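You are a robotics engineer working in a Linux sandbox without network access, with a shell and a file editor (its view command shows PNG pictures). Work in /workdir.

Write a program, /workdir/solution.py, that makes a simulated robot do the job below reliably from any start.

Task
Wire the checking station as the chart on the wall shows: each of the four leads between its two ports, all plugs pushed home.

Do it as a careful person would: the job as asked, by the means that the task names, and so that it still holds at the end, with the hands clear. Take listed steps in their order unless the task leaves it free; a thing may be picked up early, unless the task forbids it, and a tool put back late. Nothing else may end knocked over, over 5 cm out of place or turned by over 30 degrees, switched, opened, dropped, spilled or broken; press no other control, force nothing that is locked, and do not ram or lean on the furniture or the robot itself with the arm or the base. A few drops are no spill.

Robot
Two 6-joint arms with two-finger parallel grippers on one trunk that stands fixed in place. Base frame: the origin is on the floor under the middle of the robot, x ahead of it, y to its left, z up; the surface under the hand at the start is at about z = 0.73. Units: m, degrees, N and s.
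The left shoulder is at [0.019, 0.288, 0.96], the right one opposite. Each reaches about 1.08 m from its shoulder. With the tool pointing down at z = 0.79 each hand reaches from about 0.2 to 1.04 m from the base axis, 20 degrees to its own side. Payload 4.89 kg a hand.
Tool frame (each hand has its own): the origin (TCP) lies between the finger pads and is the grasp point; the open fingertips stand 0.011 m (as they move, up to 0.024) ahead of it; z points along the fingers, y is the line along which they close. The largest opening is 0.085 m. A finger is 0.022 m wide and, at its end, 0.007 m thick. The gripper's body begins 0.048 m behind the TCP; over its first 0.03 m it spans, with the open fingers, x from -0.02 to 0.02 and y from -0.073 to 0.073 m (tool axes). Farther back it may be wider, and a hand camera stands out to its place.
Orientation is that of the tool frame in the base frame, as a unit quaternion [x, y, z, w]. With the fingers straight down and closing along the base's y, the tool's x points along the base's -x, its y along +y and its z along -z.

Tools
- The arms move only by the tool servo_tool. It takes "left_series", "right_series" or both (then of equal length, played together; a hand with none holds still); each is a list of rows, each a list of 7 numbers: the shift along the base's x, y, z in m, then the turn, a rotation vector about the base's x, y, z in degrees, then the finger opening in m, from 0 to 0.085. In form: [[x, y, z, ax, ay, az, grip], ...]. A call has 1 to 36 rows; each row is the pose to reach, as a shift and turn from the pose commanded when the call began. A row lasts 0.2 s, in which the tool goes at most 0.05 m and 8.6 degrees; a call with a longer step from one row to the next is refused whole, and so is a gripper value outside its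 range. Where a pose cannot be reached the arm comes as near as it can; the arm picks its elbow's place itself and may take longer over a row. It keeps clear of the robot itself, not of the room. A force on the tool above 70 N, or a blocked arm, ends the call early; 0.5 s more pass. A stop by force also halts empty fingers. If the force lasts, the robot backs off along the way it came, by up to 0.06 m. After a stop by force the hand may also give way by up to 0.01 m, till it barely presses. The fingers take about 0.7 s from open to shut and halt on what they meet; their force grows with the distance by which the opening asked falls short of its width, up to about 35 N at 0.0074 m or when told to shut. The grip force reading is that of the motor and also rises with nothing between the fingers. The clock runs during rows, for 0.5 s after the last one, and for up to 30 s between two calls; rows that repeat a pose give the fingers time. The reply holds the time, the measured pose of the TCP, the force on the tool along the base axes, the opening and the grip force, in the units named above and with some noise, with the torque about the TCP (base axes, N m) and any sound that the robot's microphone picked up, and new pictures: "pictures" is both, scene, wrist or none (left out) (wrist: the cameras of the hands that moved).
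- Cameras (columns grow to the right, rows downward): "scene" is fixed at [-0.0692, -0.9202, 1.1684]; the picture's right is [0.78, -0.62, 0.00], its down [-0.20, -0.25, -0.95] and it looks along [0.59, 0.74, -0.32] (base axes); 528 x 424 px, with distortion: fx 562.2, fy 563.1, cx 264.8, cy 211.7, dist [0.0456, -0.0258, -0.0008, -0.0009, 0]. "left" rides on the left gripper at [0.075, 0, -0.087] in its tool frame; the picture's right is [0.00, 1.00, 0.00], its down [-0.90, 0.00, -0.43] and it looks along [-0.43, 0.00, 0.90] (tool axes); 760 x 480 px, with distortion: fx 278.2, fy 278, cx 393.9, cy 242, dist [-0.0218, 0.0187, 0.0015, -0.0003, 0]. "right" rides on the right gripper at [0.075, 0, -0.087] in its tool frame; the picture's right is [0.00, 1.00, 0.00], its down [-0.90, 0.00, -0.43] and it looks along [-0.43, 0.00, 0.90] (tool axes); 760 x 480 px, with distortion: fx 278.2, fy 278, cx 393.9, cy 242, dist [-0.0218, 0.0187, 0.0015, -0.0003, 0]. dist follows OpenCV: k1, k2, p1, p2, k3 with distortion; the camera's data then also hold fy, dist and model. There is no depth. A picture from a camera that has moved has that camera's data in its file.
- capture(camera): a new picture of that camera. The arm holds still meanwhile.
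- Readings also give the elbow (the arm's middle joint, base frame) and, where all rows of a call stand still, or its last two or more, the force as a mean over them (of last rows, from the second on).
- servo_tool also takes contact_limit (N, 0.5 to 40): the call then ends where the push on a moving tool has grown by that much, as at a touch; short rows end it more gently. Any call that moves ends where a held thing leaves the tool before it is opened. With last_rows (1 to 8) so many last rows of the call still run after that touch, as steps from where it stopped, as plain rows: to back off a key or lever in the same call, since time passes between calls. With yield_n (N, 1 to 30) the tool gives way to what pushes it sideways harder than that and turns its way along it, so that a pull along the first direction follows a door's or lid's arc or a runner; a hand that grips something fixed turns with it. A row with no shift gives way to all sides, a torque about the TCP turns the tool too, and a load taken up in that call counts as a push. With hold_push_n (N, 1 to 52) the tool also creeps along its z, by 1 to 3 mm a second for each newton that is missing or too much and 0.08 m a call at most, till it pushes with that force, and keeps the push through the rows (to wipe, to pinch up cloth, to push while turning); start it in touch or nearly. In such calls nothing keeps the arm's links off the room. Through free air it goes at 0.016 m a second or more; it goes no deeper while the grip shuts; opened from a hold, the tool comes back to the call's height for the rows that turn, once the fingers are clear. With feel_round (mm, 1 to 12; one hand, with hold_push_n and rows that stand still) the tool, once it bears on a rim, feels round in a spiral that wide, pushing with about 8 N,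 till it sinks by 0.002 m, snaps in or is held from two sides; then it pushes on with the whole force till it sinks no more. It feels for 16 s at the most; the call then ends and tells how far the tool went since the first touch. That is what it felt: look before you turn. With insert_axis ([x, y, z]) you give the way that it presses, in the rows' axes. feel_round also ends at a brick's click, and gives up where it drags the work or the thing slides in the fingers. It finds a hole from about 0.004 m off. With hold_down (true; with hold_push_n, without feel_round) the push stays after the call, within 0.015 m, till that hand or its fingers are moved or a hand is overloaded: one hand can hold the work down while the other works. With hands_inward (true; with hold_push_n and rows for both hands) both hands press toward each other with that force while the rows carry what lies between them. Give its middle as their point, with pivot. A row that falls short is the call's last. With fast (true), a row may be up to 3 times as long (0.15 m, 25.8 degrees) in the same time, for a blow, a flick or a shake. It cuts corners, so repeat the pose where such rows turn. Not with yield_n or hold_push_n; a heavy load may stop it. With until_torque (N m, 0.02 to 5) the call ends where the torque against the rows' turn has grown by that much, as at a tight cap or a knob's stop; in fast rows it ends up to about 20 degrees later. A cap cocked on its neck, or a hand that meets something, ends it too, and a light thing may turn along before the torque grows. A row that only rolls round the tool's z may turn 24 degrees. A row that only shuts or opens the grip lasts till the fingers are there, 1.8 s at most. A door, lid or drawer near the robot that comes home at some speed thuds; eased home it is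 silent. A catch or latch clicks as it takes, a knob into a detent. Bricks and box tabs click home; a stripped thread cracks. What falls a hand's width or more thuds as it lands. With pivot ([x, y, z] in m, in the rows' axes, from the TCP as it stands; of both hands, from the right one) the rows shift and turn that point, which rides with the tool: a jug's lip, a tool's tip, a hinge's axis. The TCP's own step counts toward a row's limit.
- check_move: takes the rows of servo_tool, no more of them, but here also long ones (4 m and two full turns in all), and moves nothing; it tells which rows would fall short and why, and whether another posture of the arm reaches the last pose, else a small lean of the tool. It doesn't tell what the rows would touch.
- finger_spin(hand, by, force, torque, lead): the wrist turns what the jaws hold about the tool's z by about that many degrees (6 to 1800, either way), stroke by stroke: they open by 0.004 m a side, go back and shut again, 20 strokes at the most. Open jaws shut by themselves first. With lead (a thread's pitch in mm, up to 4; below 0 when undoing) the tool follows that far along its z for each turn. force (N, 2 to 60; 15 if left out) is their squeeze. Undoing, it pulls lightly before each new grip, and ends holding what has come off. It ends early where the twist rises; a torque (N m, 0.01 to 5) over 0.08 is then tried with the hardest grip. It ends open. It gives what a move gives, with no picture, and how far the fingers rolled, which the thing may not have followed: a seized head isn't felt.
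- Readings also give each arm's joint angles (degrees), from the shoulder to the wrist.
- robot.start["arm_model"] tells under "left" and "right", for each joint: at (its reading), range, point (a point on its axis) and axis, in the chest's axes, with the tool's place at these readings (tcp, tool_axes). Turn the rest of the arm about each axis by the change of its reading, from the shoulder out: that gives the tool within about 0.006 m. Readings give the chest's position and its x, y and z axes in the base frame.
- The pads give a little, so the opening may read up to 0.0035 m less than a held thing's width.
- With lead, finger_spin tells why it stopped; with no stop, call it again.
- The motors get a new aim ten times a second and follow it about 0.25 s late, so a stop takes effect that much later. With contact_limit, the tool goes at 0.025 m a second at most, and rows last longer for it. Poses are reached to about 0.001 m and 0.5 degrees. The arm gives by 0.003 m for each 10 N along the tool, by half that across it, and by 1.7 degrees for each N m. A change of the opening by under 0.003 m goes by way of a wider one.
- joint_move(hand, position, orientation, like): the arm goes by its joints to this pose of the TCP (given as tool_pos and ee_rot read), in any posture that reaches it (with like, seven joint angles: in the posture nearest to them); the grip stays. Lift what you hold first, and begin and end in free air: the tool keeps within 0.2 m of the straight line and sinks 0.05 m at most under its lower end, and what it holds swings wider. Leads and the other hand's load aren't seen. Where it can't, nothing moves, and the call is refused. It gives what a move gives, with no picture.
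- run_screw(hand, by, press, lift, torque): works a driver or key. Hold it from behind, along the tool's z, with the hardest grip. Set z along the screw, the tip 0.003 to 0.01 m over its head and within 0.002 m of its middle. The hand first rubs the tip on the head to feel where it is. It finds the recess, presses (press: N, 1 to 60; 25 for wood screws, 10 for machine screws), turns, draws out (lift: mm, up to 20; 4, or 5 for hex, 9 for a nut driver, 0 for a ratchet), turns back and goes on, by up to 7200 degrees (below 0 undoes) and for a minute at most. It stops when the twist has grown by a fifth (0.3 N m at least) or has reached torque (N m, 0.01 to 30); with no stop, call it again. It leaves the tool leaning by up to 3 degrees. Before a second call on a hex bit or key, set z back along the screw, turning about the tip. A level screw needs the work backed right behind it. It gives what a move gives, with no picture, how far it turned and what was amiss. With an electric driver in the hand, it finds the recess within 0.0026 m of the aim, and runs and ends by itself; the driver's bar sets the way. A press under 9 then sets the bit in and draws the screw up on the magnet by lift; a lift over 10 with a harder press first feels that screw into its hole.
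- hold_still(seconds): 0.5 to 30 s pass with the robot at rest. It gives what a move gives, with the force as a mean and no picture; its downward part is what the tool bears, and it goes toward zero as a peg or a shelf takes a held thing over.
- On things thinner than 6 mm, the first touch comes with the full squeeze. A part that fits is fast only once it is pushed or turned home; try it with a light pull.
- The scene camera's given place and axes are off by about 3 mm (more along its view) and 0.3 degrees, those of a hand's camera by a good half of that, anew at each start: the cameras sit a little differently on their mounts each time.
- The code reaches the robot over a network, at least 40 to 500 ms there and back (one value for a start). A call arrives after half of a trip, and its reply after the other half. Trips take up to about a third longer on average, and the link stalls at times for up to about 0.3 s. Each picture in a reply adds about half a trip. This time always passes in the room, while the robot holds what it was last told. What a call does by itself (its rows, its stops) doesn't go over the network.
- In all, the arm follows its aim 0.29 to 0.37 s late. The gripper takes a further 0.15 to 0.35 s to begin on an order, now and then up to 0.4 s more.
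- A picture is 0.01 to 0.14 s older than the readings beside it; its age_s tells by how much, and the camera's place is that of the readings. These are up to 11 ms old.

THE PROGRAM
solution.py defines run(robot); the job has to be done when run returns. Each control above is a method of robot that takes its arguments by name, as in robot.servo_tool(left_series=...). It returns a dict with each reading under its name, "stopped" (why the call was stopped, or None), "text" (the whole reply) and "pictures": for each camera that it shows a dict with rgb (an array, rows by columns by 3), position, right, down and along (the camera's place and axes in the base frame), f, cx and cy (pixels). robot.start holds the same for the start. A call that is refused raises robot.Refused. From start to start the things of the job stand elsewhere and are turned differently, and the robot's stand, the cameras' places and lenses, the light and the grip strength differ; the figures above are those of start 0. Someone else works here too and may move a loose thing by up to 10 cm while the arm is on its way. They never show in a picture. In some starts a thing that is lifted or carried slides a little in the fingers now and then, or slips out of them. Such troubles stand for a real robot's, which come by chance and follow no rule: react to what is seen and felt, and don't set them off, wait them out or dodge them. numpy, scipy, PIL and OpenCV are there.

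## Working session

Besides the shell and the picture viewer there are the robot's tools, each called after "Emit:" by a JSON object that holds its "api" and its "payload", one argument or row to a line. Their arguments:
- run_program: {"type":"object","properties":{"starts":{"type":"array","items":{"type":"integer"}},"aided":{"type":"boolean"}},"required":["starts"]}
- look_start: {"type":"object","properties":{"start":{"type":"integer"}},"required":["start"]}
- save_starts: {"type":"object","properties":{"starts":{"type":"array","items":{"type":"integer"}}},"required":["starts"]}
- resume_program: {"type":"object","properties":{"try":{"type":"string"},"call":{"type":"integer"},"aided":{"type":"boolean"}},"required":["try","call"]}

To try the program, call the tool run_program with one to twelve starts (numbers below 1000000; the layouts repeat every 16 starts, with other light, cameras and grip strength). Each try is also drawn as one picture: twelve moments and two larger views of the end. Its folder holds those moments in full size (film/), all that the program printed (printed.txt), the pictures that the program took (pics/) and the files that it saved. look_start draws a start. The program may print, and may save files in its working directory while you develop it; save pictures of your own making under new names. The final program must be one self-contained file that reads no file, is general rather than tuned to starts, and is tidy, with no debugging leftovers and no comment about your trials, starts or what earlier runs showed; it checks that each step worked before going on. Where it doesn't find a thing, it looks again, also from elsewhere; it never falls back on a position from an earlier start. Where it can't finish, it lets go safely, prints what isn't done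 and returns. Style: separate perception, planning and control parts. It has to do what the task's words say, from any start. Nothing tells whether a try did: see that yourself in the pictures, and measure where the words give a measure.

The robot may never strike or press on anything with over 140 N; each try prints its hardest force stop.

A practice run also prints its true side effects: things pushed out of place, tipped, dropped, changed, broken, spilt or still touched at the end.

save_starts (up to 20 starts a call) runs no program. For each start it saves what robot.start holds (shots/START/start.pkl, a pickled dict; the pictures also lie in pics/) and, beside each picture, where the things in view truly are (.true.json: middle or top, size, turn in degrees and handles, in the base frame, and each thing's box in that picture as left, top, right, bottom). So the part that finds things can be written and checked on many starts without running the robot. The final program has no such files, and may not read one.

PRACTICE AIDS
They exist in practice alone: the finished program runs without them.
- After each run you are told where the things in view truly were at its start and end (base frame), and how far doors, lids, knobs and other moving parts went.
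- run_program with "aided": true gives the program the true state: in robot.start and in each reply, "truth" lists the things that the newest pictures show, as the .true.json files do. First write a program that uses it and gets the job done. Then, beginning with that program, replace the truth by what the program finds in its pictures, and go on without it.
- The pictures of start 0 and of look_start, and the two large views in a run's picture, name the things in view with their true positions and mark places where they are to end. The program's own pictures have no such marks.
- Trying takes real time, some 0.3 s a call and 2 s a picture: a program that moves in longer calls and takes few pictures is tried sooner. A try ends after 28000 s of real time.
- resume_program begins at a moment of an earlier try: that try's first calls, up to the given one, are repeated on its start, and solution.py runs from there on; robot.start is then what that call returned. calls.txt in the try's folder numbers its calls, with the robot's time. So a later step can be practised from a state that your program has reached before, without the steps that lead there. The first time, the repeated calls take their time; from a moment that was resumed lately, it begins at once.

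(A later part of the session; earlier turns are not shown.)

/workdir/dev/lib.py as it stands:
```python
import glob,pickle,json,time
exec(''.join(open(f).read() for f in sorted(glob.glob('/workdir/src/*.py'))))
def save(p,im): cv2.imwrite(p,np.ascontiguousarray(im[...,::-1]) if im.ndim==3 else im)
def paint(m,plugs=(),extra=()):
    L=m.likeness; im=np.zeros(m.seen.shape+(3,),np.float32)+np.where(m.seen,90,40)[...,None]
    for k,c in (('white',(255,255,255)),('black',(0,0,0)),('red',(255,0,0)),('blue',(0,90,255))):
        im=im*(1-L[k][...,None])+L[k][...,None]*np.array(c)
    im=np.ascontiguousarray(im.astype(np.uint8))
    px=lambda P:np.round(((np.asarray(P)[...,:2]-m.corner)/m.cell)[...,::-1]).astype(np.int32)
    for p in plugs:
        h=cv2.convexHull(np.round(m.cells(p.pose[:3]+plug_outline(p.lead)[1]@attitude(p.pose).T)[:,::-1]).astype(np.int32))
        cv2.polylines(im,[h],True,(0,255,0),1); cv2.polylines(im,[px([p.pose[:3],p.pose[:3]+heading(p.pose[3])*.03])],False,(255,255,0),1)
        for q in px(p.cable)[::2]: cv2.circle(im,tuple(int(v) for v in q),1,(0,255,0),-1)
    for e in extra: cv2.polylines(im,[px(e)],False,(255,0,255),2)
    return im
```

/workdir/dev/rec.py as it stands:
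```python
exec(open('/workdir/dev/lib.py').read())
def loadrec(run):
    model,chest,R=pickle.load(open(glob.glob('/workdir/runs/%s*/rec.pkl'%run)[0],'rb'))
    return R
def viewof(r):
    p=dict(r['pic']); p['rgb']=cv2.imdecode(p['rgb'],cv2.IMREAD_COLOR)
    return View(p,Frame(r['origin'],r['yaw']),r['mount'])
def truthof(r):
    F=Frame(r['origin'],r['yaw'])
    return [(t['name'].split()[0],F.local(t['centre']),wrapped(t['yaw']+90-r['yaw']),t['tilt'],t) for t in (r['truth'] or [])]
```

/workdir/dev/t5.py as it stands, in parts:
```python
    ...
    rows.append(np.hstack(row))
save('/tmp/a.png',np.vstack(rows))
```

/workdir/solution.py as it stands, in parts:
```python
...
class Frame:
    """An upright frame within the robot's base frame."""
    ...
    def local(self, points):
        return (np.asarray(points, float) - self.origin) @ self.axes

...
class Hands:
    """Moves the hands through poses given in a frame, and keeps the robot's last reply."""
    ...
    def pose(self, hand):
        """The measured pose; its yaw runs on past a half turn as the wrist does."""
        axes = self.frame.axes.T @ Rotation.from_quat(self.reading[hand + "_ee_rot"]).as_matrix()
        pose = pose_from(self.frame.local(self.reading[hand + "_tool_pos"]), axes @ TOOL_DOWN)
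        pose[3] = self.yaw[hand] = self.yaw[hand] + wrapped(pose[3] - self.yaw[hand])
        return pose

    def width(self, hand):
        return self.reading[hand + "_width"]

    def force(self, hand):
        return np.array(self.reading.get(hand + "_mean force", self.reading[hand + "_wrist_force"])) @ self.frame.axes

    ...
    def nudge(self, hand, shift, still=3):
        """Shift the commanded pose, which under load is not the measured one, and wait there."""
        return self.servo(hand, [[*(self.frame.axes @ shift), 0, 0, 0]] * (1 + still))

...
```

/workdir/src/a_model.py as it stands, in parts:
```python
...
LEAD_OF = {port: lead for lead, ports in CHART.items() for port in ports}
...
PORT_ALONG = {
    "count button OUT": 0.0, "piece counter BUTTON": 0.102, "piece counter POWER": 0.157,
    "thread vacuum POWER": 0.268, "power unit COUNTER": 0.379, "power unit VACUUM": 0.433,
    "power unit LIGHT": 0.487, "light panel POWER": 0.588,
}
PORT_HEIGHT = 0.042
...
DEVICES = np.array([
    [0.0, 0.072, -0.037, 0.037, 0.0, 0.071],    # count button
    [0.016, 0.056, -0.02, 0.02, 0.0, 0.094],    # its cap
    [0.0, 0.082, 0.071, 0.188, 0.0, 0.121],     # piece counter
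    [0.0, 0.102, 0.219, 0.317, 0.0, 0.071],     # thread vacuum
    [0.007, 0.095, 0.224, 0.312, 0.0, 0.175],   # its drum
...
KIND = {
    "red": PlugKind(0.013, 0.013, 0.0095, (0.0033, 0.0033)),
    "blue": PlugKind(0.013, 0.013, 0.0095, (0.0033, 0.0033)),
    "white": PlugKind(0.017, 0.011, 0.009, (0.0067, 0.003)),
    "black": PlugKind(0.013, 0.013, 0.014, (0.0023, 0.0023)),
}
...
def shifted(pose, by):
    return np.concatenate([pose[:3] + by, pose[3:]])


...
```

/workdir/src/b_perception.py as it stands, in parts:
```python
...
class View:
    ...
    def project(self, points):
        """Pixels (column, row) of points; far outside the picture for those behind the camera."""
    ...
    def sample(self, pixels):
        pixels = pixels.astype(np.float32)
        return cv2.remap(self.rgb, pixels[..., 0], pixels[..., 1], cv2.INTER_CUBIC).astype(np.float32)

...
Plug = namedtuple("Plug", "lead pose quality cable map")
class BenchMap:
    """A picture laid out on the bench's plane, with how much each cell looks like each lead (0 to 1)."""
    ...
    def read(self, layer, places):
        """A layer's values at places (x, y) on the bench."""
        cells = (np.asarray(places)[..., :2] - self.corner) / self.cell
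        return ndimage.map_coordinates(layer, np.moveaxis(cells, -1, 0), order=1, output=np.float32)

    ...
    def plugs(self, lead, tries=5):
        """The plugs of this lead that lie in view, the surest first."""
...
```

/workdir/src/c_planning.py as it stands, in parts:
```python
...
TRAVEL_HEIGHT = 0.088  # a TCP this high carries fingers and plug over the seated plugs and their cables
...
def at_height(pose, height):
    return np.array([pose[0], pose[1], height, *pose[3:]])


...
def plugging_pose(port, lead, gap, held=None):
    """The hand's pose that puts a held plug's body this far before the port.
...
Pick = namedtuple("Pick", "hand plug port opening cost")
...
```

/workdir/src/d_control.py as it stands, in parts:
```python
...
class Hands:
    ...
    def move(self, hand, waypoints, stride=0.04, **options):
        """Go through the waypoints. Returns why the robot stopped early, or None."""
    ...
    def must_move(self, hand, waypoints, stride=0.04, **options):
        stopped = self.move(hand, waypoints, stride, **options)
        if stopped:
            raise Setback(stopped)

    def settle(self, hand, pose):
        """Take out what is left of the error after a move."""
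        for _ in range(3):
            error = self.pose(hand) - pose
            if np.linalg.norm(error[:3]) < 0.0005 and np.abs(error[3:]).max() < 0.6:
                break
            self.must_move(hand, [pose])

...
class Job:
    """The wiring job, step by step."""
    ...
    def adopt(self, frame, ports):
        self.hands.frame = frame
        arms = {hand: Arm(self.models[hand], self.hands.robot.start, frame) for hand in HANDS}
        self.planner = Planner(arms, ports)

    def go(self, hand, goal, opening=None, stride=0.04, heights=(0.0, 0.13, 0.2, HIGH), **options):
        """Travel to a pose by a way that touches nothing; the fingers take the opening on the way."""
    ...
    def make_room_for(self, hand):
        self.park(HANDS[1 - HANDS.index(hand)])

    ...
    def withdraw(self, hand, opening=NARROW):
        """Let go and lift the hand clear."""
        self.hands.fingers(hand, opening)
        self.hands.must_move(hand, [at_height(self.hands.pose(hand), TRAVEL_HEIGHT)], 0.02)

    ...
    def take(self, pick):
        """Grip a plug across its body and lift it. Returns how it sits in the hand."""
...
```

```bash
cd /workdir && sed -n 30,80p runs/006_start0/log.txt | cut -c1-200; grep -n 'stopped\|short' runs/006_start0/log.txt | grep -v feel_round | cut -c1-300
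```

```text
   #27 t63 l [-0.0618, 0.503, 0.0424] [-54.9, 0.3, -0.4] F[-0.3, 0.6, 0.5] w0.0201   
   #28 t65 l [-0.0614, 0.5029, 0.0249] [-54.9, 0.2, 0.1] F[0.5, -0.5, 0.8] w0.0201 {'contact_limit': 6}  
   #29 t66 l [-0.0623, 0.5037, 0.0246] [-54.9, -0.3, -0.0] F[0.2, -0.7, 1.7] w0.0201   
   #30 t68 l [-0.0624, 0.5038, 0.0249] [-54.9, -0.2, 0.0] F[-0.1, 0.1, 0.5] w0.0033   
   #31 t73 l [-0.1467, 0.5033, 0.0384] [-54.9, -0.3, -0.0] F[0.7, -0.2, -0.3] w0.0033 {'contact_limit': 5}  
   #32 t78 l [-0.2422, 0.503, 0.0353] [-54.9, 0.2, 0.1] F[-0.5, 0.1, -0.5] w0.0033 {'contact_limit': 5}  
   #33 t80 l [-0.2418, 0.5034, 0.0263] [-54.9, 0.2, 0.1] F[-0.3, 0.2, 0.5] w0.0033 {'contact_limit': 5}  
   #34 t81 l [-0.2417, 0.5033, 0.0263] [-54.9, -0.3, -0.0] F[-0.0, -0.0, -0.0] w0.0203   
   #35 t83 l [-0.2423, 0.5035, 0.0872] [-54.9, -0.3, -0.0] F[-0.5, 1.0, 0.8] w0.0203   
tow (0.1s) done
   #36 t86 l [-0.0834, 0.5899, 0.2954] [0.2, -6.8, -0.2] F[-0.0, -0.3, 0.3] w0.0203   
   #37 look 11 left plugs_from
   #38 t92 r [-0.0851, 0.0998, 0.2939] [-0.1, -6.9, 0.2] F[-0.6, 0.4, -0.7] w0.0202   
   #39 look 12 right plugs_from
survey (6.3s) blue(-0.042,0.607,62 q0.73 n84) red(-0.135,0.661,44 q0.72 n84) white(-0.097,-0.088,282 q0.73 n84) black(-0.218,0.016,254 q0.61 n84) blue(-0.054,0.293,302 q0.72 n84) red(-0.105,0.422,338 
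next_step (1.0s) TOW left blue [-0.072, 0.533, 68.507] -> [-0.171, 0.632, -8.906] cost 0.32
   #40 t100 r [-0.1756, -0.2313, 0.351] [-0.1, -0.1, -0.1] F[-0.6, 0.4, 0.0] w0.0202   
   #41 t103 l [-0.0732, 0.5332, 0.088] [68.7, 0.0, 0.3] F[0.2, -0.2, -0.7] w0.0203   
   #42 t105 l [-0.071, 0.5327, 0.0433] [68.6, 0.0, 0.3] F[0.2, -0.0, 0.1] w0.0203   
   #43 t107 l [-0.0717, 0.5333, 0.0248] [68.6, -0.1, -0.3] F[0.2, -0.8, -1.1] w0.0203 {'contact_limit': 6}  
   #44 t108 l [-0.0715, 0.5331, 0.0247] [68.2, 0.1, 0.1] F[-0.5, 0.3, 2.8] w0.0203   
   #45 t110 l [-0.0717, 0.5331, 0.0247] [68.2, 0.1, 0.1] F[-0.9, 0.7, 3.2] w0.0032   
   #46 t115 l [-0.1319, 0.5924, 0.0378] [21.7, -0.0, 0.0] F[-0.0, -0.4, -1.8] w0.0032 {'contact_limit': 5}  
   #47 t119 l [-0.1706, 0.6324, 0.0285] [-8.7, 0.0, -0.3] F[-1.0, -0.6, 1.0] w0.0032 {'contact_limit': 5} stopped in row 15 (left hand): the force on the tool changed by as much as was asked; the comm
SETBACK in tow stopped in row 15 (left hand): the force on the tool changed by as much as was asked; the commanded pose now lies on the row's line, as far along as the tool got
   #48 t121 l [-0.1707, 0.6323, 0.0288] [-8.7, 0.0, -0.3] F[-0.0, -0.1, 0.6] w0.0200   
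   #49 t122 l [-0.1702, 0.6321, 0.0875] [-8.7, 0.0, -0.3] F[0.7, -0.5, 0.0] w0.0200   
   #50 t125 l [-0.0861, 0.5912, 0.2954] [-0.2, -7.0, -0.1] F[0.2, 0.2, 0.0] w0.0200   
   #51 look 13 left plugs_from
   #52 t131 r [-0.0853, 0.1003, 0.2952] [-0.1, -6.8, 0.1] F[-0.2, -0.5, 0.1] w0.0202   
   #53 look 14 right plugs_from
survey (5.1s) blue(-0.089,0.625,348 q0.75 n84) red(-0.134,0.670,45 q0.73 n84) red(-0.104,0.424,330 q0.71 n84) white(-0.097,-0.088,283 q0.73 n84) blue(-0.143,0.410,299 q0.70 n84) white(-0.161,0.256,98 
next_step (0.2s) PICK left blue(-0.089,0.625,348 q0.75 n84) -> power unit VACUUM open 0.025
   #54 t137 r [-0.1759, -0.2307, 0.3507] [-0.1, -0.0, 0.0] F[-0.2, 0.9, -1.0] w0.0202   
   #55 t139 l [-0.0967, 0.6281, 0.0748] [-11.0, 24.8, 0.1] F[-0.6, -0.5, -0.1] w0.0250   
   #56 look 15 left look_closely
      truth blue  ahead 9.4 side 0.5 above -68.4 yaw -1 tilt 90 [0.73, 0.743]
look_closely (0.1s) blue(-0.088,0.626,348 q0.83 n84)
   #57 t141 l [-0.0963, 0.6267, 0.0448] [-12.7, 25.2, -0.2] F[-0.6, 0.2, -0.8] w0.0250   
   #58 t143 l [-0.0971, 0.6273, 0.0276] [-12.7, 24.9, 0.4] F[-0.3, -0.1, 0.1] w0.0250 {'contact_limit': 6}  
   #59 t144 l [-0.0967, 0.6279, 0.0274] [-12.2, 25.0, -0.2] F[-0.0, -0.2, -0.2] w0.0250   
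   #60 t146 l [-0.0967, 0.628, 0.0271] [-12.2, 25.0, -0.2] F[-0.4, 0.2, 0.1] w0.0134   
   #61 look 16 left take
      truth blue  ahead 8.6 side -0.4 above -19.7 yaw 0 tilt 90 [0.73, 0.743]
   #62 t149 l [-0.0961, 0.6272, 0.0879] [-12.8, 24.7, -0.0] F[-0.5, -0.5, 0.0] w0.0134   
take (0.2s) [0.0091, -0.0206, 0.0]
   #63 t153 l [-0.0449, 0.4331, 0.0884] [0.3, 25.3, 0.1] F[0.6, 0.1, -0.8] w0.0134   
   #64 t154 l [-0.0439, 0.433, 0.0625] [-0.2, 24.8, -0.2] F[0.1, 0.6, 0.6] w0.0128   
   #65 look 17 left insert
      truth blue  ahead 9.2 side -0.3 above -20.1 yaw 0 tilt 90 [0.765, 0.779]
   #66 t156 l [-0.035, 0.433, 0.0621] [0.2, 25.2, 0.3] F[0.8, 0.1, 0.7] w0.0128   
53:   #47 t119 l [-0.1706, 0.6324, 0.0285] [-8.7, 0.0, -0.3] F[-1.0, -0.6, 1.0] w0.0032 {'contact_limit': 5} stopped in row 15 (left hand): the force on the tool changed by as much as was asked; the commanded pose now l 
54:SETBACK in tow stopped in row 15 (left hand): the force on the tool changed by as much as was asked; the commanded pose now lies on the row's line, as far along as the tool got
134:   #105 t233 l [-0.1119, 0.4284, 0.0302] [-28.0, 25.2, -0.2] F[-1.2, 1.7, 6.2] w0.0131  stopped in row 1 (left hand): the force on the tool passed its limit at 70 N (the readings are from after the  
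```

```bash
cd /workdir && sed -n 126,137p runs/006_start0/log.txt | cut -c1-330; cat > dev/exp.sh <<'E'
#!/bin/bash
# dev/exp.sh file : solution.py = src + experiment
cd /workdir; cat src/*.py dev/expbase.py $1 > solution.py; python3 -m py_compile solution.py
E
chmod +x dev/exp.sh; cat > dev/expbase.py <<'E'

def _f(v,n=4): return np.round(np.asarray(v,float),n).tolist()
def setup(robot,origin,yaw=0.0,grip={}):
    H=Hands(robot); H.frame=Frame(origin,yaw); H.grip.update(grip); return H
def show(H,hand,tag=''):
    p=H.pose(hand); R=H.reading
    print(tag,_f(p[:3]*1e3,1),_f(p[3:],1),'F',_f(H.force(hand),1),'w%.1f'%(H.width(hand)*1e3),R.get('heard') or '',(R['stopped'] or '')[20:70],[l[-28:] for l in R['text'].split('\n') if 'went since' in l] or '')
def truth(H,hand,tag='T'):
    reply=H.robot.capture(camera=hand); pose=H.pose(hand)
    T=[t for t in reply.get('truth',[]) if 'plug' in t['name']]
    if not T: print('no truth'); return
    t=min(T,key=lambda t:np.linalg.norm(H.frame.local(t['centre'])-pose[:3]))
    print(tag,t['name'][:5],_f(H.frame.local(t['centre'])*1e3,1),t['yaw']+90,t['tilt'])
E
cat > /tmp/e1.py <<'E'
def run(robot):
    H=setup(robot,(0.5554,-0.4286,0.7296),0.08,{'left':0.0})
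    print([k for k in robot.start])
    for k in range(20):
        H.nudge('left',np.array([0.001,0,0]),2); show(H,'left',k)
        if H.force('left')[0]<-24: break
    truth(H,'left')
    for k in range(22):
        H.nudge('left',np.array([-0.001,0,0]),2); show(H,'left',-k)
        if abs(H.force('left')[0])<2: truth(H,'left')
        if 'pop' in H.sounds: break
E
dev/exp.sh /tmp/e1.py
```

```text
   #99 t223 r [-0.1746, -0.2316, 0.3484] [-0.2, -0.3, -0.0] F[0.7, 0.3, 0.9] w0.0199   
   #100 t226 l [-0.1095, 0.4302, 0.077] [-29.1, 24.7, -0.0] F[-0.6, -0.2, -1.2] w0.0206   
   #101 look 27 left look_closely
      truth red l ahead 8.6 side -1.4 above -70.6 yaw 1 tilt 90 [0.73, 0.743]
look_closely (0.1s) red(-0.104,0.424,332 q0.82 n84)
   #102 t228 l [-0.1118, 0.427, 0.0449] [-28.1, 25.1, -0.2] F[-0.1, -0.2, 0.1] w0.0206   
   #103 t230 l [-0.1114, 0.4272, 0.0281] [-28.0, 25.3, 0.3] F[0.5, 0.1, 2.2] w0.0206 {'contact_limit': 6}  
   #104 t231 l [-0.1113, 0.4282, 0.0272] [-28.0, 25.0, -0.1] F[1.4, -0.3, 2.6] w0.0210   
   #105 t233 l [-0.1119, 0.4284, 0.0302] [-28.0, 25.2, -0.2] F[-1.2, 1.7, 6.2] w0.0131  stopped in row 1 (left hand): the force on the tool passed its limit at 70 N (the readings are from after the  
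   #106 look 28 left take
      truth red l ahead 10.3 side 0.2 above -22.8 yaw 1 tilt 89 [0.73, 0.744]
   #107 t235 l [-0.1119, 0.429, 0.0882] [-28.0, 24.9, -0.1] F[-0.1, 0.2, -0.6] w0.0131   
```

Emit:
{"api": "resume_program", "payload": {
  "try": "006_start0",
  "call": 69,
  "aided": true
}}

```text
start 0: the program ran to its end; ended at 222 s after 45 calls; force stops 0; side effects: none; picture: runs/007_start0/film.png
truly, at the start (base frame, m): red lead middle [0.505, 0.103, 0.733]; red lead plug middle [0.474, 0.276, 0.736], turned 11.0 degrees; red lead plug middle [0.544, -0.068, 0.736], turned -169.0 degrees; blue lead middle [0.525, 0.013, 0.734]; blue lead plug middle [0.522, 0.188, 0.736], turned 7.0 degrees; blue lead plug middle [0.531, -0.163, 0.736], turned -178.0 degrees; white lead middle [0.422, -0.347, 0.732]; white lead plug middle [0.394, -0.174, 0.735], turned 11.0 degrees; white lead plug middle [0.459, -0.519, 0.735], turned -169.0 degrees; black lead middle [0.383, -0.245, 0.734]; black lead plug middle [0.423, -0.072, 0.736], turned -14.0 degrees; black lead plug middle [0.334, -0.417, 0.736], turned 166.0 degrees
truly, at the end (base frame, m): red lead middle [0.36, 0.11, 0.733]; red lead plug middle [0.451, -0.004, 0.736], turned -120.0 degrees; blue lead plug middle [0.407, -0.014, 0.737], turned -150.0 degrees; white lead middle [0.422, -0.347, 0.732]; white lead plug middle [0.394, -0.174, 0.735], turned 11.0 degrees; white lead plug middle [0.459, -0.519, 0.735], turned -169.0 degrees; black lead middle [0.383, -0.245, 0.734]; black lead plug middle [0.423, -0.072, 0.736], turned -14.0 degrees; black lead plug middle [0.334, -0.417, 0.736], turned 166.0 degrees
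.6] [0.2, 24.8, -0.2] F [-9.0, 0.2, 17.9] w0.0   
9 [-26.3, 431.2, 26.8] [0.2, 24.8, -0.2] F [-9.1, -0.5, 18.3] w0.0   
10 [-25.7, 431.2, 26.7] [0.2, 24.8, -0.2] F [-9.2, -0.4, 17.9] w0.0   
11 [-24.1, 430.8, 26.6] [0.1, 24.8, -0.2] F [-9.0, 0.5, 18.6] w0.0   
12 [-23.6, 431.1, 26.6] [0.1, 24.8, -0.2] F [-9.4, -0.6, 18.2] w0.0   
13 [-22.7, 431.0, 26.5] [0.1, 24.8, -0.2] F [-9.4, -0.2, 18.7] w0.0   
14 [-21.9, 430.9, 26.5] [0.1, 24.8, -0.2] F [-9.7, 0.1, 18.8] w0.0   
15 [-20.4, 430.9, 26.6] [0.1, 24.8, -0.3] F [-9.6, -1.4, 18.8] w0.0   
16 [-20.4, 430.9, 26.6] [0.1, 24.8, -0.3] F [-9.6, -1.3, 18.5] w0.0   
17 [-20.0, 431.0, 26.6] [0.1, 24.7, -0.3] F [-12.4, -1.4, 19.1] w0.0   
18 [-19.9, 430.9, 26.6] [0.1, 24.7, -0.2] F [-15.8, 0.3, 20.2] w0.0   
19 [-19.9, 431.0, 26.6] [0.1, 24.6, -0.2] F [-17.8, -1.5, 20.2] w0.0   
T red l [-103.8, 424.7, 6.4] -30.0 90
0 [-19.9, 431.0, 26.6] [0.1, 24.6, -0.2] F [-17.5, -1.8, 19.7] w0.0   
-1 [-19.9, 431.0, 26.6] [0.1, 24.7, -0.2] F [-13.6, -1.5, 19.8] w0.0   
-2 [-19.9, 431.0, 26.6] [0.1, 24.8, -0.3] F [-9.8, -1.3, 18.7] w0.0   
-3 [-20.1, 431.0, 26.6] [0.1, 25.1, -0.3] F [-6.4, -0.8, 18.1] w0.0   
-4 [-20.1, 431.0, 26.6] [0.1, 25.1, -0.3] F [-6.5, -1.1, 18.6] w0.0   
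-5 [-20.2, 431.0, 26.6] [0.2, 25.3, -0.3] F [-2.6, -0.2, 17.9] w0.0   
-6 [-20.2, 431.1, 26.6] [0.2, 25.4, -0.4] F [0.3, -2.1, 17.0] w0.0   
T red l [-103.8, 424.7, 6.4] -30.0 90
-7 [-20.3, 431.0, 26.6] [0.2, 25.5, -0.3] F [2.0, -0.3, 17.4] w0.0   
T red l [-103.8, 424.7, 6.4] -30.0 90
-8 [-20.4, 431.0, 26.6] [0.3, 25.7, -0.3] F [5.3, -0.6, 16.8] w0.0   
-9 [-20.5, 431.1, 26.6] [0.3, 25.9, -0.3] F [7.4, -1.8, 15.9] w0.0   
-10 [-21.5, 431.4, 26.5] [0.3, 25.9, -0.3] F [8.1, -0.6, 16.2] w0.0   
-11 [-22.9, 431.3, 26.7] [0.3, 25.9, -0.3] F [8.3, -0.7, 16.0] w0.0   
-12 [-23.2, 431.3, 26.7] [0.3, 25.9, -0.3] F [8.1, 0.6, 16.0] w0.0   
-13 [-24.4, 431.4, 26.5] [0.3, 25.9, -0.3] F [8.2, -1.0, 16.1] w0.0   
-14 [-24.7, 431.3, 26.5] [0.5, 25.9, -0.2] F [8.3, 0.7, 15.9] w0.0   
-15 [-26.3, 431.6, 26.5] [0.5, 25.9, -0.2] F [8.4, -0.1, 16.1] w0.0   
-16 [-27.6, 431.7, 26.6] [0.3, 25.9, -0.3] F [8.5, -0.9, 15.9] w0.0   
-17 [-28.2, 431.9, 26.7] [0.3, 25.9, -0.2] F [8.2, -0.1, 16.1] w0.0   
-18 [-29.4, 431.8, 26.6] [0.3, 25.9, -0.2] F [8.0, -0.2, 15.9] w0.0   
-19 [-30.5, 431.8, 26.6] [0.3, 25.9, -0.2] F [8.2, 0.1, 16.0] w0.0   
-20 [-31.3, 431.7, 26.7] [0.3, 25.9, -0.2] F [8.2, -0.1, 16.1] w0.0   
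-21 [-32.1, 431.7, 26.6] [0.3, 25.9, -0.2] F [8.5, -0.1, 15.7] w0.0
```

```bash
cd /workdir && cat > dev/pics.py <<'E'
# dev/pics.py run cols scale x0,y0,x1,y1 idx...
import sys
exec(open('/workdir/dev/rec.py').read())
R=loadrec(sys.argv[1]); cols=int(sys.argv[2]); sc=float(sys.argv[3]); x0,y0,x1,y1=map(int,sys.argv[4].split(','))
ims=[]
idx=[]
for a in sys.argv[5:]:
    idx+= [int(a)] if a.lstrip('-').isdigit() else [i for i,r in enumerate(R) if r['who']==a]
for i in idx:
    im=cv2.resize(viewof(R[i]).rgb[y0:y1,x0:x1],None,fx=sc,fy=sc,interpolation=cv2.INTER_CUBIC).copy()
    cv2.putText(im,str(i),(3,14),0,.5,(255,255,0),1); ims.append(im)
while len(ims)%cols: ims.append(ims[0]*0)
save('/tmp/a.png',np.vstack([np.hstack(ims[k:k+cols]) for k in range(0,len(ims),cols)]))
E
python3 dev/pics.py 006_start0 4 1.6 300,170,500,330 27 28 29 30 15 16 17 18 45 46 47 48 63 64 65 66
```

```text
(no output)
```

View /tmp/a.png

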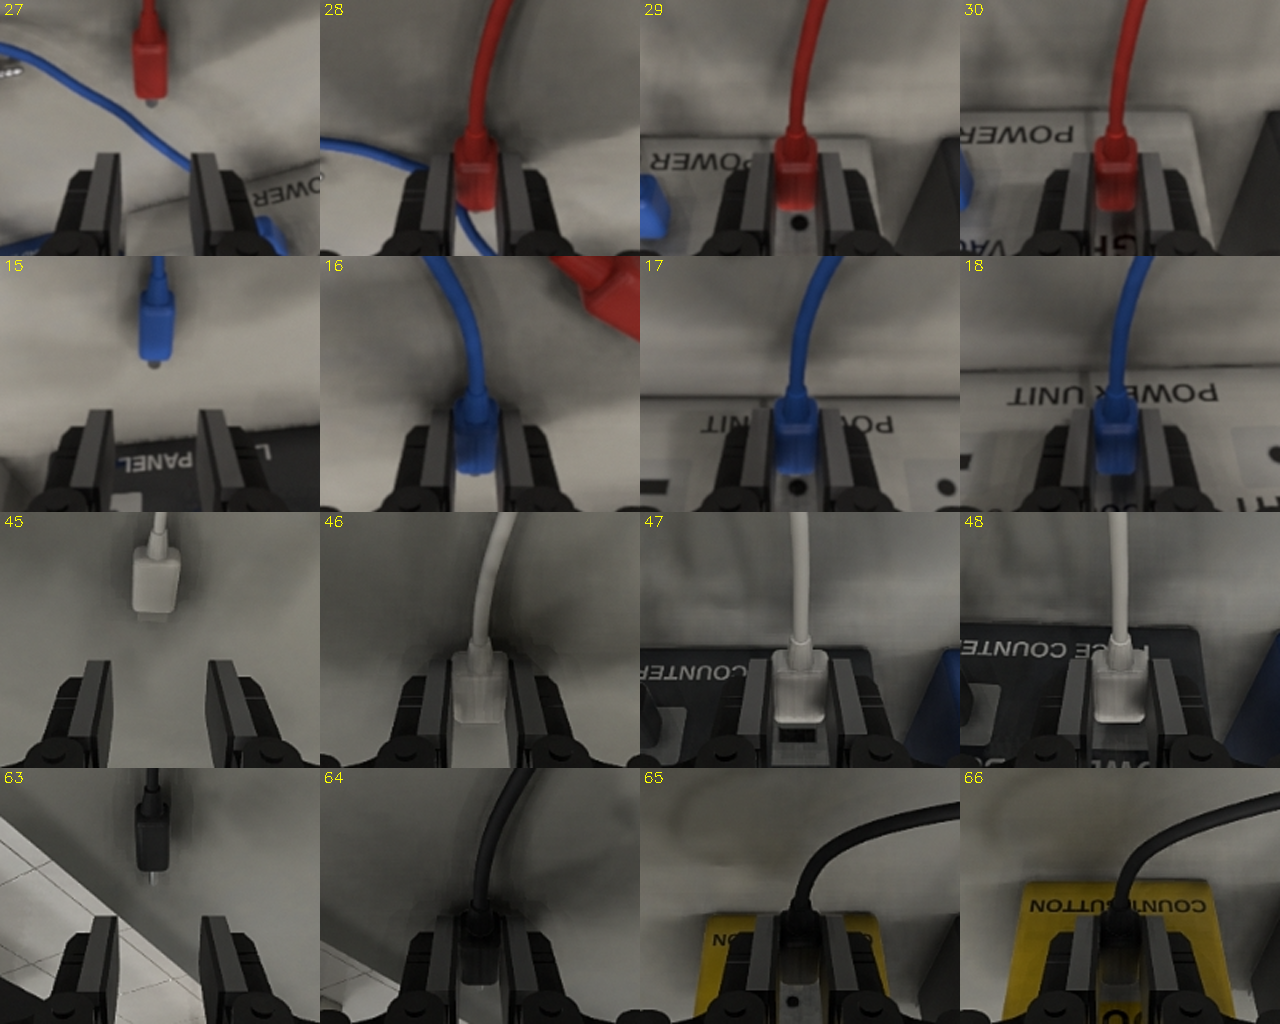

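```bash
cd /workdir && cat >> dev/expbase.py <<'E'
_LOG=open('log.txt','w')
import builtins, traceback
def print(*a): builtins.print(*a,file=_LOG,flush=True)
def start0(robot):
    J=Job(robot); H=J.hands
    J.adopt(Frame((0.5554,-0.4286,0.7296),0.08),{p:np.array([0,y,PORT_HEIGHT]) for p,y in zip(PORT_ALONG,[0.0001, 0.1014, 0.1571, 0.2687, 0.3793, 0.4331, 0.4868, 0.5874])})
    H.mounts={'left': np.array([-0.0011, 0.0002, -0.0025, 0.1507, 0.1978, 0.0556]), 'right': np.array([-0.0025, 0.0021, -0.0035, 0.0555, 0.0848, -0.0613])}
    return J,H
def fake(lead,x,y,yaw): return Plug(lead,np.array([x,y,KIND[lead].height/2,yaw,0,0]),1,np.zeros((5,2)),None)
E
cat > /tmp/e1.py <<'E'
def profile(J,H,hand,port,held):
    lead=LEAD_OF[port]; place=J.planner.ports[port]
    front=plugging_pose(place,lead,KIND[lead].pin+0.012,held); near=plugging_pose(place,lead,KIND[lead].pin+0.003,held)
    J.go(hand,at_height(front,TRAVEL_HEIGHT),stride=0.015,heights=(0.0,0.13)); H.must_move(hand,[front],0.012); H.must_move(hand,[near],0.005); H.settle(hand,near)
    print('====',lead,'home',_f(plugging_pose(place,lead,0,held)[:3]*1e3,1)); truth(H,hand)
    for k in range(24):
        H.nudge(hand,np.array([0.001,0,0]),2); show(H,hand,k)
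        if H.force(hand)[0]<-22: break
    truth(H,hand); H.sounds.clear()
    for k in range(14):
        H.nudge(hand,np.array([-0.001,0,0]),2); show(H,hand,-k)
        if abs(H.force(hand)[0])<1.8: truth(H,hand)
        if 'pop' in H.sounds: break
    for dy,dz in ((1,0),(2,0),(0,1),(0,-1),(0,2),(0,-2)):
        H.must_move(hand,[near],0.005); p=shifted(near,np.array([0,dy,dz])*1e-3); H.must_move(hand,[p]); H.settle(hand,p)
        H.sounds.clear(); H.move(hand,[shifted(p,[KIND[lead].pin+0.008,0,0])],0.002,contact_limit=16); show(H,hand,'off %d %d %s'%(dy,dz,H.sounds)); truth(H,hand)
        H.move(hand,[p],0.003)
    H.must_move(hand,[near],0.005); H.settle(hand,near); H.sounds.clear()
    H.move(hand,[shifted(near,[KIND[lead].pin+0.008,0,0])],0.002,contact_limit=16); show(H,hand,'final %s'%H.sounds); truth(H,hand)
    J.planner.seated.add(port); J.withdraw(hand,KIND[lead].width+0.012); truth(H,hand)
def run(robot):
  try:
    J,H=start0(robot)
    for hand,plug,port,op in (('left',fake('red',-0.080,0.703,101),'light panel POWER',0.025),('right',fake('white',-0.097,-0.088,283),'piece counter POWER',0.029),('right',fake('black',-0.219,0.016,254),'count button OUT',0.025)):
        held=J.take(Pick(hand,plug,port,op,0)); print(held); profile(J,H,hand,port,held)
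    for hand,y in (('right',0.0),('right',0.157),('left',0.587)):
        J.make_room_for(hand); J.go(hand,np.array([0.06,y,0.13+0.09*(y>0.1)*(y<.3),0,-22,0])) if False else None
  except Exception: print(traceback.format_exc())
E
dev/exp.sh /tmp/e1.py
```

```text
(no output)
```

Emit:
{"api": "run_program", "payload": {
  "starts": [0],
  "aided": true
}}

```text
start 0: the program ran to its end; ended at 441 s after 305 calls; force stops 0; side effects: none; picture: runs/008_start0/film.png
truly, at the start (base frame, m): red lead middle [0.505, 0.103, 0.733]; red lead plug middle [0.474, 0.276, 0.736], turned 11.0 degrees; red lead plug middle [0.544, -0.068, 0.736], turned -169.0 degrees; blue lead middle [0.525, 0.013, 0.734]; blue lead plug middle [0.522, 0.188, 0.736], turned 7.0 degrees; blue lead plug middle [0.531, -0.163, 0.736], turned -178.0 degrees; white lead middle [0.422, -0.347, 0.732]; white lead plug middle [0.394, -0.174, 0.735], turned 11.0 degrees; white lead plug middle [0.459, -0.519, 0.735], turned -169.0 degrees; black lead middle [0.383, -0.245, 0.734]; black lead plug middle [0.423, -0.072, 0.736], turned -14.0 degrees; black lead plug middle [0.334, -0.417, 0.736], turned 166.0 degrees
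truly, at the end (base frame, m): red lead middle [0.473, 0.066, 0.742]; red lead plug middle [0.541, 0.16, 0.772], turned -90.0 degrees; red lead plug middle [0.543, -0.068, 0.736], turned -155.0 degrees; blue lead middle [0.515, 0.01, 0.734]; blue lead plug middle [0.52, 0.186, 0.736], turned -4.0 degrees; blue lead plug middle [0.531, -0.163, 0.736], turned -177.0 degrees; white lead middle [0.41, -0.277, 0.743]; white lead plug middle [0.392, -0.161, 0.735], turned -23.0 degrees; white lead plug middle [0.541, -0.272, 0.772], turned -89.0 degrees; black lead middle [0.43, -0.323, 0.747]; black lead plug middle [0.414, -0.154, 0.736], turned -12.0 degrees; black lead plug middle [0.543, -0.43, 0.772], turned -91.0 degrees
```

```bash
cd /workdir; cat runs/008_start0/log.txt | tr -d '[],'
```

```text
(0.009232464964657025 -0.020399999999999925 0.0)
==== red home -23.2 587.4 62.4
T red l -24.6 587.6 42.4 0.0 90
0 -35.3 587.1 62.4 -0.3 25.0 0.0 F 0.1 0.5 -0.1 w13.3   
1 -33.8 587.2 62.6 -0.3 25.0 0.0 F -0.1 0.2 -0.3 w13.3   
2 -33.2 586.9 62.8 -0.3 25.0 0.2 F -1.9 1.7 0.4 w13.3   
3 -32.7 588.4 62.3 -0.0 24.8 0.3 F -3.1 2.2 -0.2 w13.3   
4 -31.7 588.4 62.6 0.0 24.7 0.4 F -4.9 5.5 -1.4 w13.3   
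5 -31.3 588.5 62.7 0.0 24.6 0.4 F -5.6 6.1 -0.8 w13.3   
6 -31.2 588.5 62.7 0.0 24.6 0.4 F -6.4 5.7 -1.0 w13.3   
7 -29.9 588.4 62.5 0.0 24.7 0.4 F -7.6 6.1 0.4 w13.3   
8 -29.4 588.5 62.5 0.0 24.6 0.4 F -9.5 5.6 1.7 w13.3   
9 -29.1 588.5 62.6 0.0 24.6 0.4 F -10.3 5.3 2.0 w13.3   
10 -28.4 588.6 62.5 0.0 24.5 0.6 F -11.6 7.0 2.5 w13.3   
11 -26.4 588.5 62.5 0.0 24.6 0.4 F -9.2 6.7 2.0 w13.3   
12 -25.8 588.7 62.4 -0.1 24.6 0.5 F -9.0 5.3 1.7 w13.3 snap  
13 -24.7 588.7 62.3 -0.1 24.6 0.5 F -9.4 5.4 1.5 w13.3   
14 -24.6 588.7 62.3 -0.1 24.6 0.5 F -10.6 5.3 2.0 w13.3   
15 -24.5 588.6 62.4 -0.1 24.5 0.6 F -13.9 7.6 2.7 w13.3   
16 -24.5 588.7 62.5 -0.1 24.4 0.5 F -14.8 5.3 0.1 w13.3   
17 -24.4 588.6 62.5 -0.1 24.2 0.5 F -21.9 7.2 3.4 w13.3   
18 -24.4 588.6 62.5 -0.1 24.2 0.5 F -22.1 7.1 3.3 w13.3   
T red l -13.6 588.6 42.4 0.0 90
0 -24.4 588.6 62.5 -0.1 24.2 0.5 F -22.0 7.0 3.4 w13.3   
-1 -24.4 588.6 62.5 -0.1 24.2 0.6 F -18.3 7.5 2.5 w13.3   
-2 -24.4 588.7 62.5 -0.1 24.2 0.5 F -15.0 5.1 0.0 w13.3   
-3 -24.5 588.7 62.4 -0.1 24.4 0.5 F -10.7 5.6 -0.7 w13.3   
-4 -24.5 588.6 62.4 0.0 24.5 0.4 F -8.9 7.2 -0.8 w13.3   
-5 -24.5 588.6 62.3 -0.1 24.6 0.5 F -6.4 5.5 -1.2 w13.3   
-6 -24.6 588.6 62.3 -0.1 24.7 0.5 F -2.3 5.4 -1.4 w13.3   
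-7 -24.6 588.7 62.2 -0.1 24.8 0.4 F -0.3 4.0 -2.4 w13.3   
T red l -13.6 588.6 42.4 0.0 90
-8 -24.7 588.7 62.2 -0.1 25.0 0.4 F 3.4 4.2 -3.0 w13.3   
-9 -24.8 588.6 62.1 -0.0 25.1 0.3 F 5.4 5.6 -3.2 w13.3   
-10 -24.8 588.7 62.1 -0.0 25.2 0.3 F 7.7 4.0 -4.2 w13.3   
-11 -25.9 588.4 62.1 0.1 25.3 0.3 F 9.0 4.8 -3.8 w13.3   
-12 -26.6 588.6 62.2 0.1 25.3 0.3 F 9.1 4.6 -3.8 w13.3   
-13 -27.4 588.7 62.1 0.1 25.3 0.3 F 8.8 5.1 -3.9 w13.3   
off 1 0 'snap' -24.3 588.6 62.7 -0.1 24.3 0.2 F -0.1 -1.5 0.1 w12.6 snap eft hand): the force on the tool changed by as muc 
T red l -13.6 588.6 42.4 0.0 90
off 2 0 'snap' -24.4 588.9 62.5 -0.3 24.4 -0.3 F -0.6 -1.9 -1.0 w12.6 snap eft hand): the force on the tool changed by as muc 
T red l -13.6 588.6 42.4 0.0 90
off 0 1 'snap' -24.3 588.2 62.7 0.1 24.4 0.4 F -0.7 -0.4 0.3 w12.6 snap eft hand): the force on the tool changed by as muc 
T red l -13.6 588.6 42.4 0.0 90
off 0 -1 'snap' -24.5 588.6 62.1 0.3 25.0 -0.1 F -0.4 0.7 -0.7 w12.6 snap eft hand): the force on the tool changed by as muc 
T red l -13.6 588.6 42.4 0.0 91
off 0 2 'snap' -24.4 588.2 62.6 0.4 24.0 0.5 F -14.7 2.1 -0.8 w12.6 snap  
T red l -13.6 588.6 42.4 1.0 91
off 0 -2 'snap' -24.9 588.3 62.2 0.2 24.7 0.3 F -2.0 3.8 2.4 w12.6 snap ft hand): the force on the tool changed by as much 
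T red l -13.6 588.6 41.4 1.0 92
final 'snap' -24.5 588.5 62.3 0.1 24.4 0.1 F 0.3 -0.0 -0.3 w12.6 snap eft hand): the force on the tool changed by as muc 
T red l -13.6 588.6 41.4 0.0 92
T red l -13.6 588.6 42.4 0.0 91
(0.00900973056149099 -0.021500000000000026 0.0)
==== white home -23.0 157.1 63.5
T white -25.2 156.6 42.4 0.0 90
0 -34.9 157.1 63.7 -0.0 25.3 0.2 F -0.2 -0.0 0.0 w17.2   
1 -33.4 157.0 63.5 -0.0 25.2 0.2 F -0.1 -0.5 -0.7 w17.2   
2 -32.5 157.1 63.8 -0.1 25.2 0.2 F -1.7 -0.8 -0.2 w17.2   
3 -31.9 157.0 63.6 -0.0 25.1 0.2 F -3.0 -0.5 0.1 w17.2   
4 -31.1 157.3 63.7 -0.1 25.0 0.1 F -4.0 -0.6 -0.3 w17.2   
5 -31.1 157.3 63.7 -0.2 25.0 0.1 F -4.5 -0.6 0.6 w17.2   
6 -30.7 157.1 63.8 -0.0 24.8 0.2 F -6.1 0.1 1.2 w17.2   
7 -29.6 156.8 63.9 -0.0 24.7 0.2 F -7.6 -0.0 1.5 w17.1   
8 -29.5 156.9 64.0 -0.2 24.7 0.0 F -8.4 -1.4 1.6 w17.1   
9 -28.7 157.0 63.9 -0.2 24.6 0.0 F -10.0 -1.7 1.5 w17.1   
10 -26.9 157.0 63.9 -0.1 24.6 0.1 F -11.3 -0.9 2.2 w17.1   
11 -26.4 156.9 63.9 -0.0 24.7 0.2 F -9.2 -0.1 1.1 w17.1   
12 -25.1 157.2 63.8 -0.2 24.6 0.0 F -9.4 -1.8 1.2 w17.1 snap  
13 -24.3 157.1 63.9 -0.2 24.6 0.0 F -9.6 -2.2 1.1 w17.1   
14 -24.2 157.1 63.9 -0.1 24.5 0.0 F -12.3 -2.4 1.8 w17.1   
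15 -24.2 157.0 64.0 0.1 24.4 0.1 F -15.0 -1.1 2.4 w17.1   
16 -24.1 157.0 64.0 0.1 24.2 0.1 F -18.7 -1.3 2.9 w17.1   
17 -24.0 156.9 64.1 0.1 24.1 0.2 F -20.5 -0.1 3.2 w17.1   
18 -24.0 157.0 64.1 0.1 24.1 0.1 F -23.4 -2.0 3.9 w17.1   
T white -14.2 156.6 42.4 0.0 89
0 -24.0 157.0 64.1 0.1 24.1 0.1 F -23.0 -2.0 3.7 w17.1   
-1 -24.0 157.0 64.0 0.1 24.2 0.1 F -19.3 -1.7 2.6 w17.1   
-2 -24.1 157.0 64.0 0.1 24.4 0.1 F -15.0 -0.9 1.6 w17.1   
-3 -24.2 156.9 63.9 0.1 24.6 0.2 F -10.9 -0.3 1.0 w17.1   
-4 -24.2 156.9 63.9 0.1 24.6 0.2 F -10.8 0.1 0.9 w17.1   
-5 -24.3 156.9 63.8 0.1 24.8 0.2 F -6.5 0.6 0.5 w17.1   
-6 -24.3 157.0 63.7 -0.1 25.0 0.1 F -3.8 -0.7 -0.0 w17.1   
-7 -24.4 157.0 63.6 -0.0 25.1 0.2 F -0.3 -0.0 -0.1 w17.1   
T white -14.2 156.6 42.4 0.0 90
-8 -24.5 156.9 63.6 -0.0 25.2 0.2 F 3.7 0.8 -0.8 w17.1   
-9 -24.5 156.9 63.6 -0.0 25.3 0.2 F 3.9 0.5 -0.9 w17.1   
-10 -24.6 156.9 63.4 -0.0 25.5 0.2 F 7.6 1.3 -1.6 w17.1   
-11 -24.8 157.0 63.4 -0.2 25.7 0.1 F 9.3 -0.2 -1.6 w17.1   
-12 -25.6 157.1 63.2 -0.2 25.7 0.1 F 9.3 -0.5 -1.7 w17.1   
-13 -27.5 156.8 63.3 -0.1 25.5 0.1 F 9.1 -0.2 -2.2 w17.1   
off 1 0 'snap' -24.1 157.0 64.0 -0.1 24.6 -0.1 F 0.1 -0.5 -0.7 w17.1 snap ight hand): the force on the tool changed by as mu 
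T white -14.2 156.6 42.4 0.0 90
off 2 0  -32.9 158.8 63.2 0.0 24.5 -0.1 F -1.5 0.4 0.1 w17.1  ght hand): the force on the tool changed by as muc 
T white -23.2 158.6 41.4 0.0 90
off 0 1 'snap' -24.1 157.0 64.2 0.0 24.4 -0.0 F -0.8 -0.7 -1.1 w17.1 snap ight hand): the force on the tool changed by as mu 
T white -14.2 156.6 42.4 0.0 89
off 0 -1 'snap' -24.4 157.1 63.5 -0.4 25.4 0.3 F -0.3 0.5 2.4 w17.1 snap ght hand): the force on the tool changed by as muc 
T white -14.2 157.6 42.4 0.0 90
off 0 2 'snap' -23.9 156.7 64.7 0.2 24.4 0.2 F -0.6 -0.5 -0.8 w17.1 snap ight hand): the force on the tool changed by as mu 
T white -15.2 156.6 43.4 0.0 87
off 0 -2  -33.0 157.3 61.2 0.1 24.8 -0.0 F -2.3 -0.5 -1.4 w17.1  ght hand): the force on the tool changed by as muc 
T white -23.2 157.6 39.4 0.0 88
final 'snap' -24.0 157.1 64.2 -0.2 25.0 -0.1 F -0.3 0.5 0.0 w17.1 snap ight hand): the force on the tool changed by as mu 
T white -14.2 156.6 42.4 0.0 89
T white -14.2 156.6 42.4 0.0 89
(0.008824968933824577 -0.020600000000000014 0.0)
==== black home -22.8 0.1 62.6
T black -25.4 -0.4 43.4 0.0 90
0 -39.7 -0.0 62.6 -0.3 25.0 0.0 F -5.4 -3.1 -0.1 w12.9   
1 -39.4 0.2 62.7 -0.4 24.7 -0.0 F -6.5 -4.0 -1.6 w12.9   
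2 -37.6 -0.7 62.6 -0.4 24.8 -0.0 F -4.1 -4.5 -3.0 w12.9   
3 -37.3 -0.7 62.6 -0.4 24.8 -0.0 F -4.2 -5.1 -2.5 w12.9   
4 -35.3 -0.6 62.5 -0.6 24.8 -0.1 F -3.3 -5.7 -2.8 w12.9   
5 -34.6 -0.7 62.5 -0.4 24.8 -0.0 F -3.2 -6.0 -2.3 w12.9   
6 -33.6 -0.6 62.5 -0.6 24.8 -0.2 F -4.1 -7.4 -2.6 w12.9   
7 -32.9 -0.8 62.5 -0.6 24.7 -0.1 F -6.4 -6.4 -2.6 w12.9   
8 -32.4 -0.8 62.5 -0.6 24.7 -0.1 F -7.4 -6.1 -2.0 w12.9   
9 -32.2 -0.7 62.4 -0.6 24.6 -0.1 F -8.0 -6.0 -1.8 w12.9   
10 -31.2 -0.6 62.6 -0.6 24.5 -0.1 F -10.3 -6.5 -1.3 w12.9   
11 -30.9 -0.6 62.6 -0.6 24.5 -0.1 F -11.5 -6.5 -1.6 w12.9   
12 -30.7 -0.6 62.7 -0.6 24.4 -0.1 F -12.2 -6.5 -1.2 w12.9   
13 -27.9 -0.9 62.6 -0.4 24.6 -0.0 F -9.2 -6.4 -2.1 w12.9 snap  
14 -27.1 -0.8 62.7 -0.4 24.6 -0.0 F -9.5 -6.1 -2.1 w12.9   
15 -27.0 -0.8 62.7 -0.4 24.5 -0.0 F -13.2 -6.3 -1.0 w12.9   
16 -27.0 -0.8 62.7 -0.4 24.5 -0.0 F -13.4 -6.5 -1.2 w12.9   
17 -27.0 -0.8 62.8 -0.5 24.2 -0.2 F -17.4 -7.1 -0.6 w12.9   
18 -26.9 -0.8 62.9 -0.5 24.2 -0.2 F -22.2 -7.5 -0.1 w12.9   
T black -12.4 -1.4 42.4 0.0 89
0 -27.0 -0.8 62.8 -0.5 24.4 -0.2 F -18.4 -7.1 1.2 w12.9   
-1 -27.0 -0.8 62.7 -0.5 24.6 -0.2 F -14.2 -6.4 0.8 w12.9   
-2 -27.0 -0.8 62.7 -0.4 24.6 -0.2 F -14.3 -6.8 0.9 w12.9   
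-3 -27.0 -0.9 62.7 -0.3 24.6 -0.1 F -9.2 -5.9 -2.0 w12.9   
-4 -27.1 -0.9 62.6 -0.3 24.7 -0.1 F -5.1 -5.5 -2.7 w12.9   
-5 -27.1 -0.8 62.5 -0.4 24.8 -0.2 F -3.1 -6.6 -3.2 w12.9   
-6 -27.2 -0.8 62.5 -0.3 25.1 -0.1 F 1.6 -5.9 -4.0 w12.9   
T black -12.4 -1.4 42.4 0.0 90
-7 -27.2 -0.8 62.5 -0.3 25.1 -0.1 F 1.6 -6.3 -3.9 w12.9   
T black -12.4 -1.4 42.4 0.0 90
-8 -27.3 -0.9 62.3 -0.3 25.2 -0.1 F 6.0 -5.9 -4.2 w12.9   
-9 -28.0 -1.0 62.1 -0.3 25.4 -0.1 F 9.2 -5.2 -4.8 w12.9   
-10 -28.7 -0.9 62.2 -0.3 25.4 -0.1 F 9.0 -5.3 -4.8 w12.9   
-11 -29.4 -0.9 62.1 -0.3 25.4 -0.1 F 8.9 -5.2 -4.5 w12.9   
-12 -29.9 -0.9 62.1 -0.3 25.4 -0.1 F 8.9 -4.5 -4.5 w12.9   
-13 -32.7 -0.8 62.2 -0.4 25.2 -0.0 F 7.7 -4.9 -3.9 w12.9   
off 1 0 'snap' -26.9 -0.8 62.6 -0.3 24.6 -0.3 F -0.9 -5.4 -1.1 w12.9 snap ight hand): the force on the tool changed by as mu 
T black -12.4 -1.4 42.4 0.0 90
off 2 0  -40.7 1.8 62.9 0.1 24.7 0.3 F -3.3 0.0 0.3 w13.5  ght hand): the force on the tool changed by as muc 
T black -25.4 1.6 43.4 0.0 90
off 0 1 'snap' -27.1 -0.6 62.6 -0.5 25.1 -0.5 F -2.3 -0.5 -1.8 w13.5 snap ight hand): the force on the tool changed by as mu 
T black -12.4 -0.4 42.4 -1.0 90
off 0 -1 'snap' -26.9 -1.0 62.5 -0.1 25.0 -0.2 F -1.2 -0.6 1.6 w13.5 snap ight hand): the force on the tool changed by as mu 
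T black -12.4 -1.4 42.4 0.0 90
off 0 2 'snap' -26.8 -0.7 63.7 -0.1 24.4 -0.1 F -0.8 -1.0 -0.9 w13.5 snap ight hand): the force on the tool changed by as mu 
T black -12.4 -0.4 43.4 -1.0 88
off 0 -2  -40.6 0.5 60.8 -0.2 24.6 0.0 F -3.0 -0.8 0.5 w13.5  ght hand): the force on the tool changed by as muc 
T black -26.4 0.6 40.4 -1.0 88
final 'snap' -27.0 -0.5 63.4 -0.1 25.1 -0.2 F -1.8 -0.6 -0.8 w13.5 snap ight hand): the force on the tool changed by as mu 
T black -12.4 -1.4 43.4 -1.0 88
T black -12.4 -1.4 42.4 -1.0 89
```

```bash
cd /workdir && cat > /tmp/t.py <<'E'
exec(open('/workdir/dev/rec.py').read())
R=loadrec('006_start0')
ims=[]
for i in (9,10,26):
    v=viewof(R[i]); m=BenchMap(v,DEVICES); P=m.plugs('black'); print(i,[(p.pose[[0,1,3]].round(3),round(p.quality,2)) for p in P])
    x,y=np.meshgrid(np.arange(-.3,0,.001),np.arange(-.1,.5,.001),indexing='ij')
    raw=v.sample(v.project(np.stack([x,y,x*0+.003],-1))).clip(0,255).astype(np.uint8)
    ims.append(np.hstack([raw,paint(m,P)[:300,180:780]]))
save('/tmp/a.png',np.vstack(ims))
E
python3 /tmp/t.py
```

```text
9 [(array([-0.132,  0.353, 77.5  ]), np.float64(0.36))]
10 [(array([-2.19e-01,  1.60e-02,  2.54e+02]), np.float64(0.57)), (array([-0.132,  0.354, 80.   ]), np.float64(0.43))]
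26 [(array([-0.132,  0.354, 76.5  ]), np.float64(0.35))]
```

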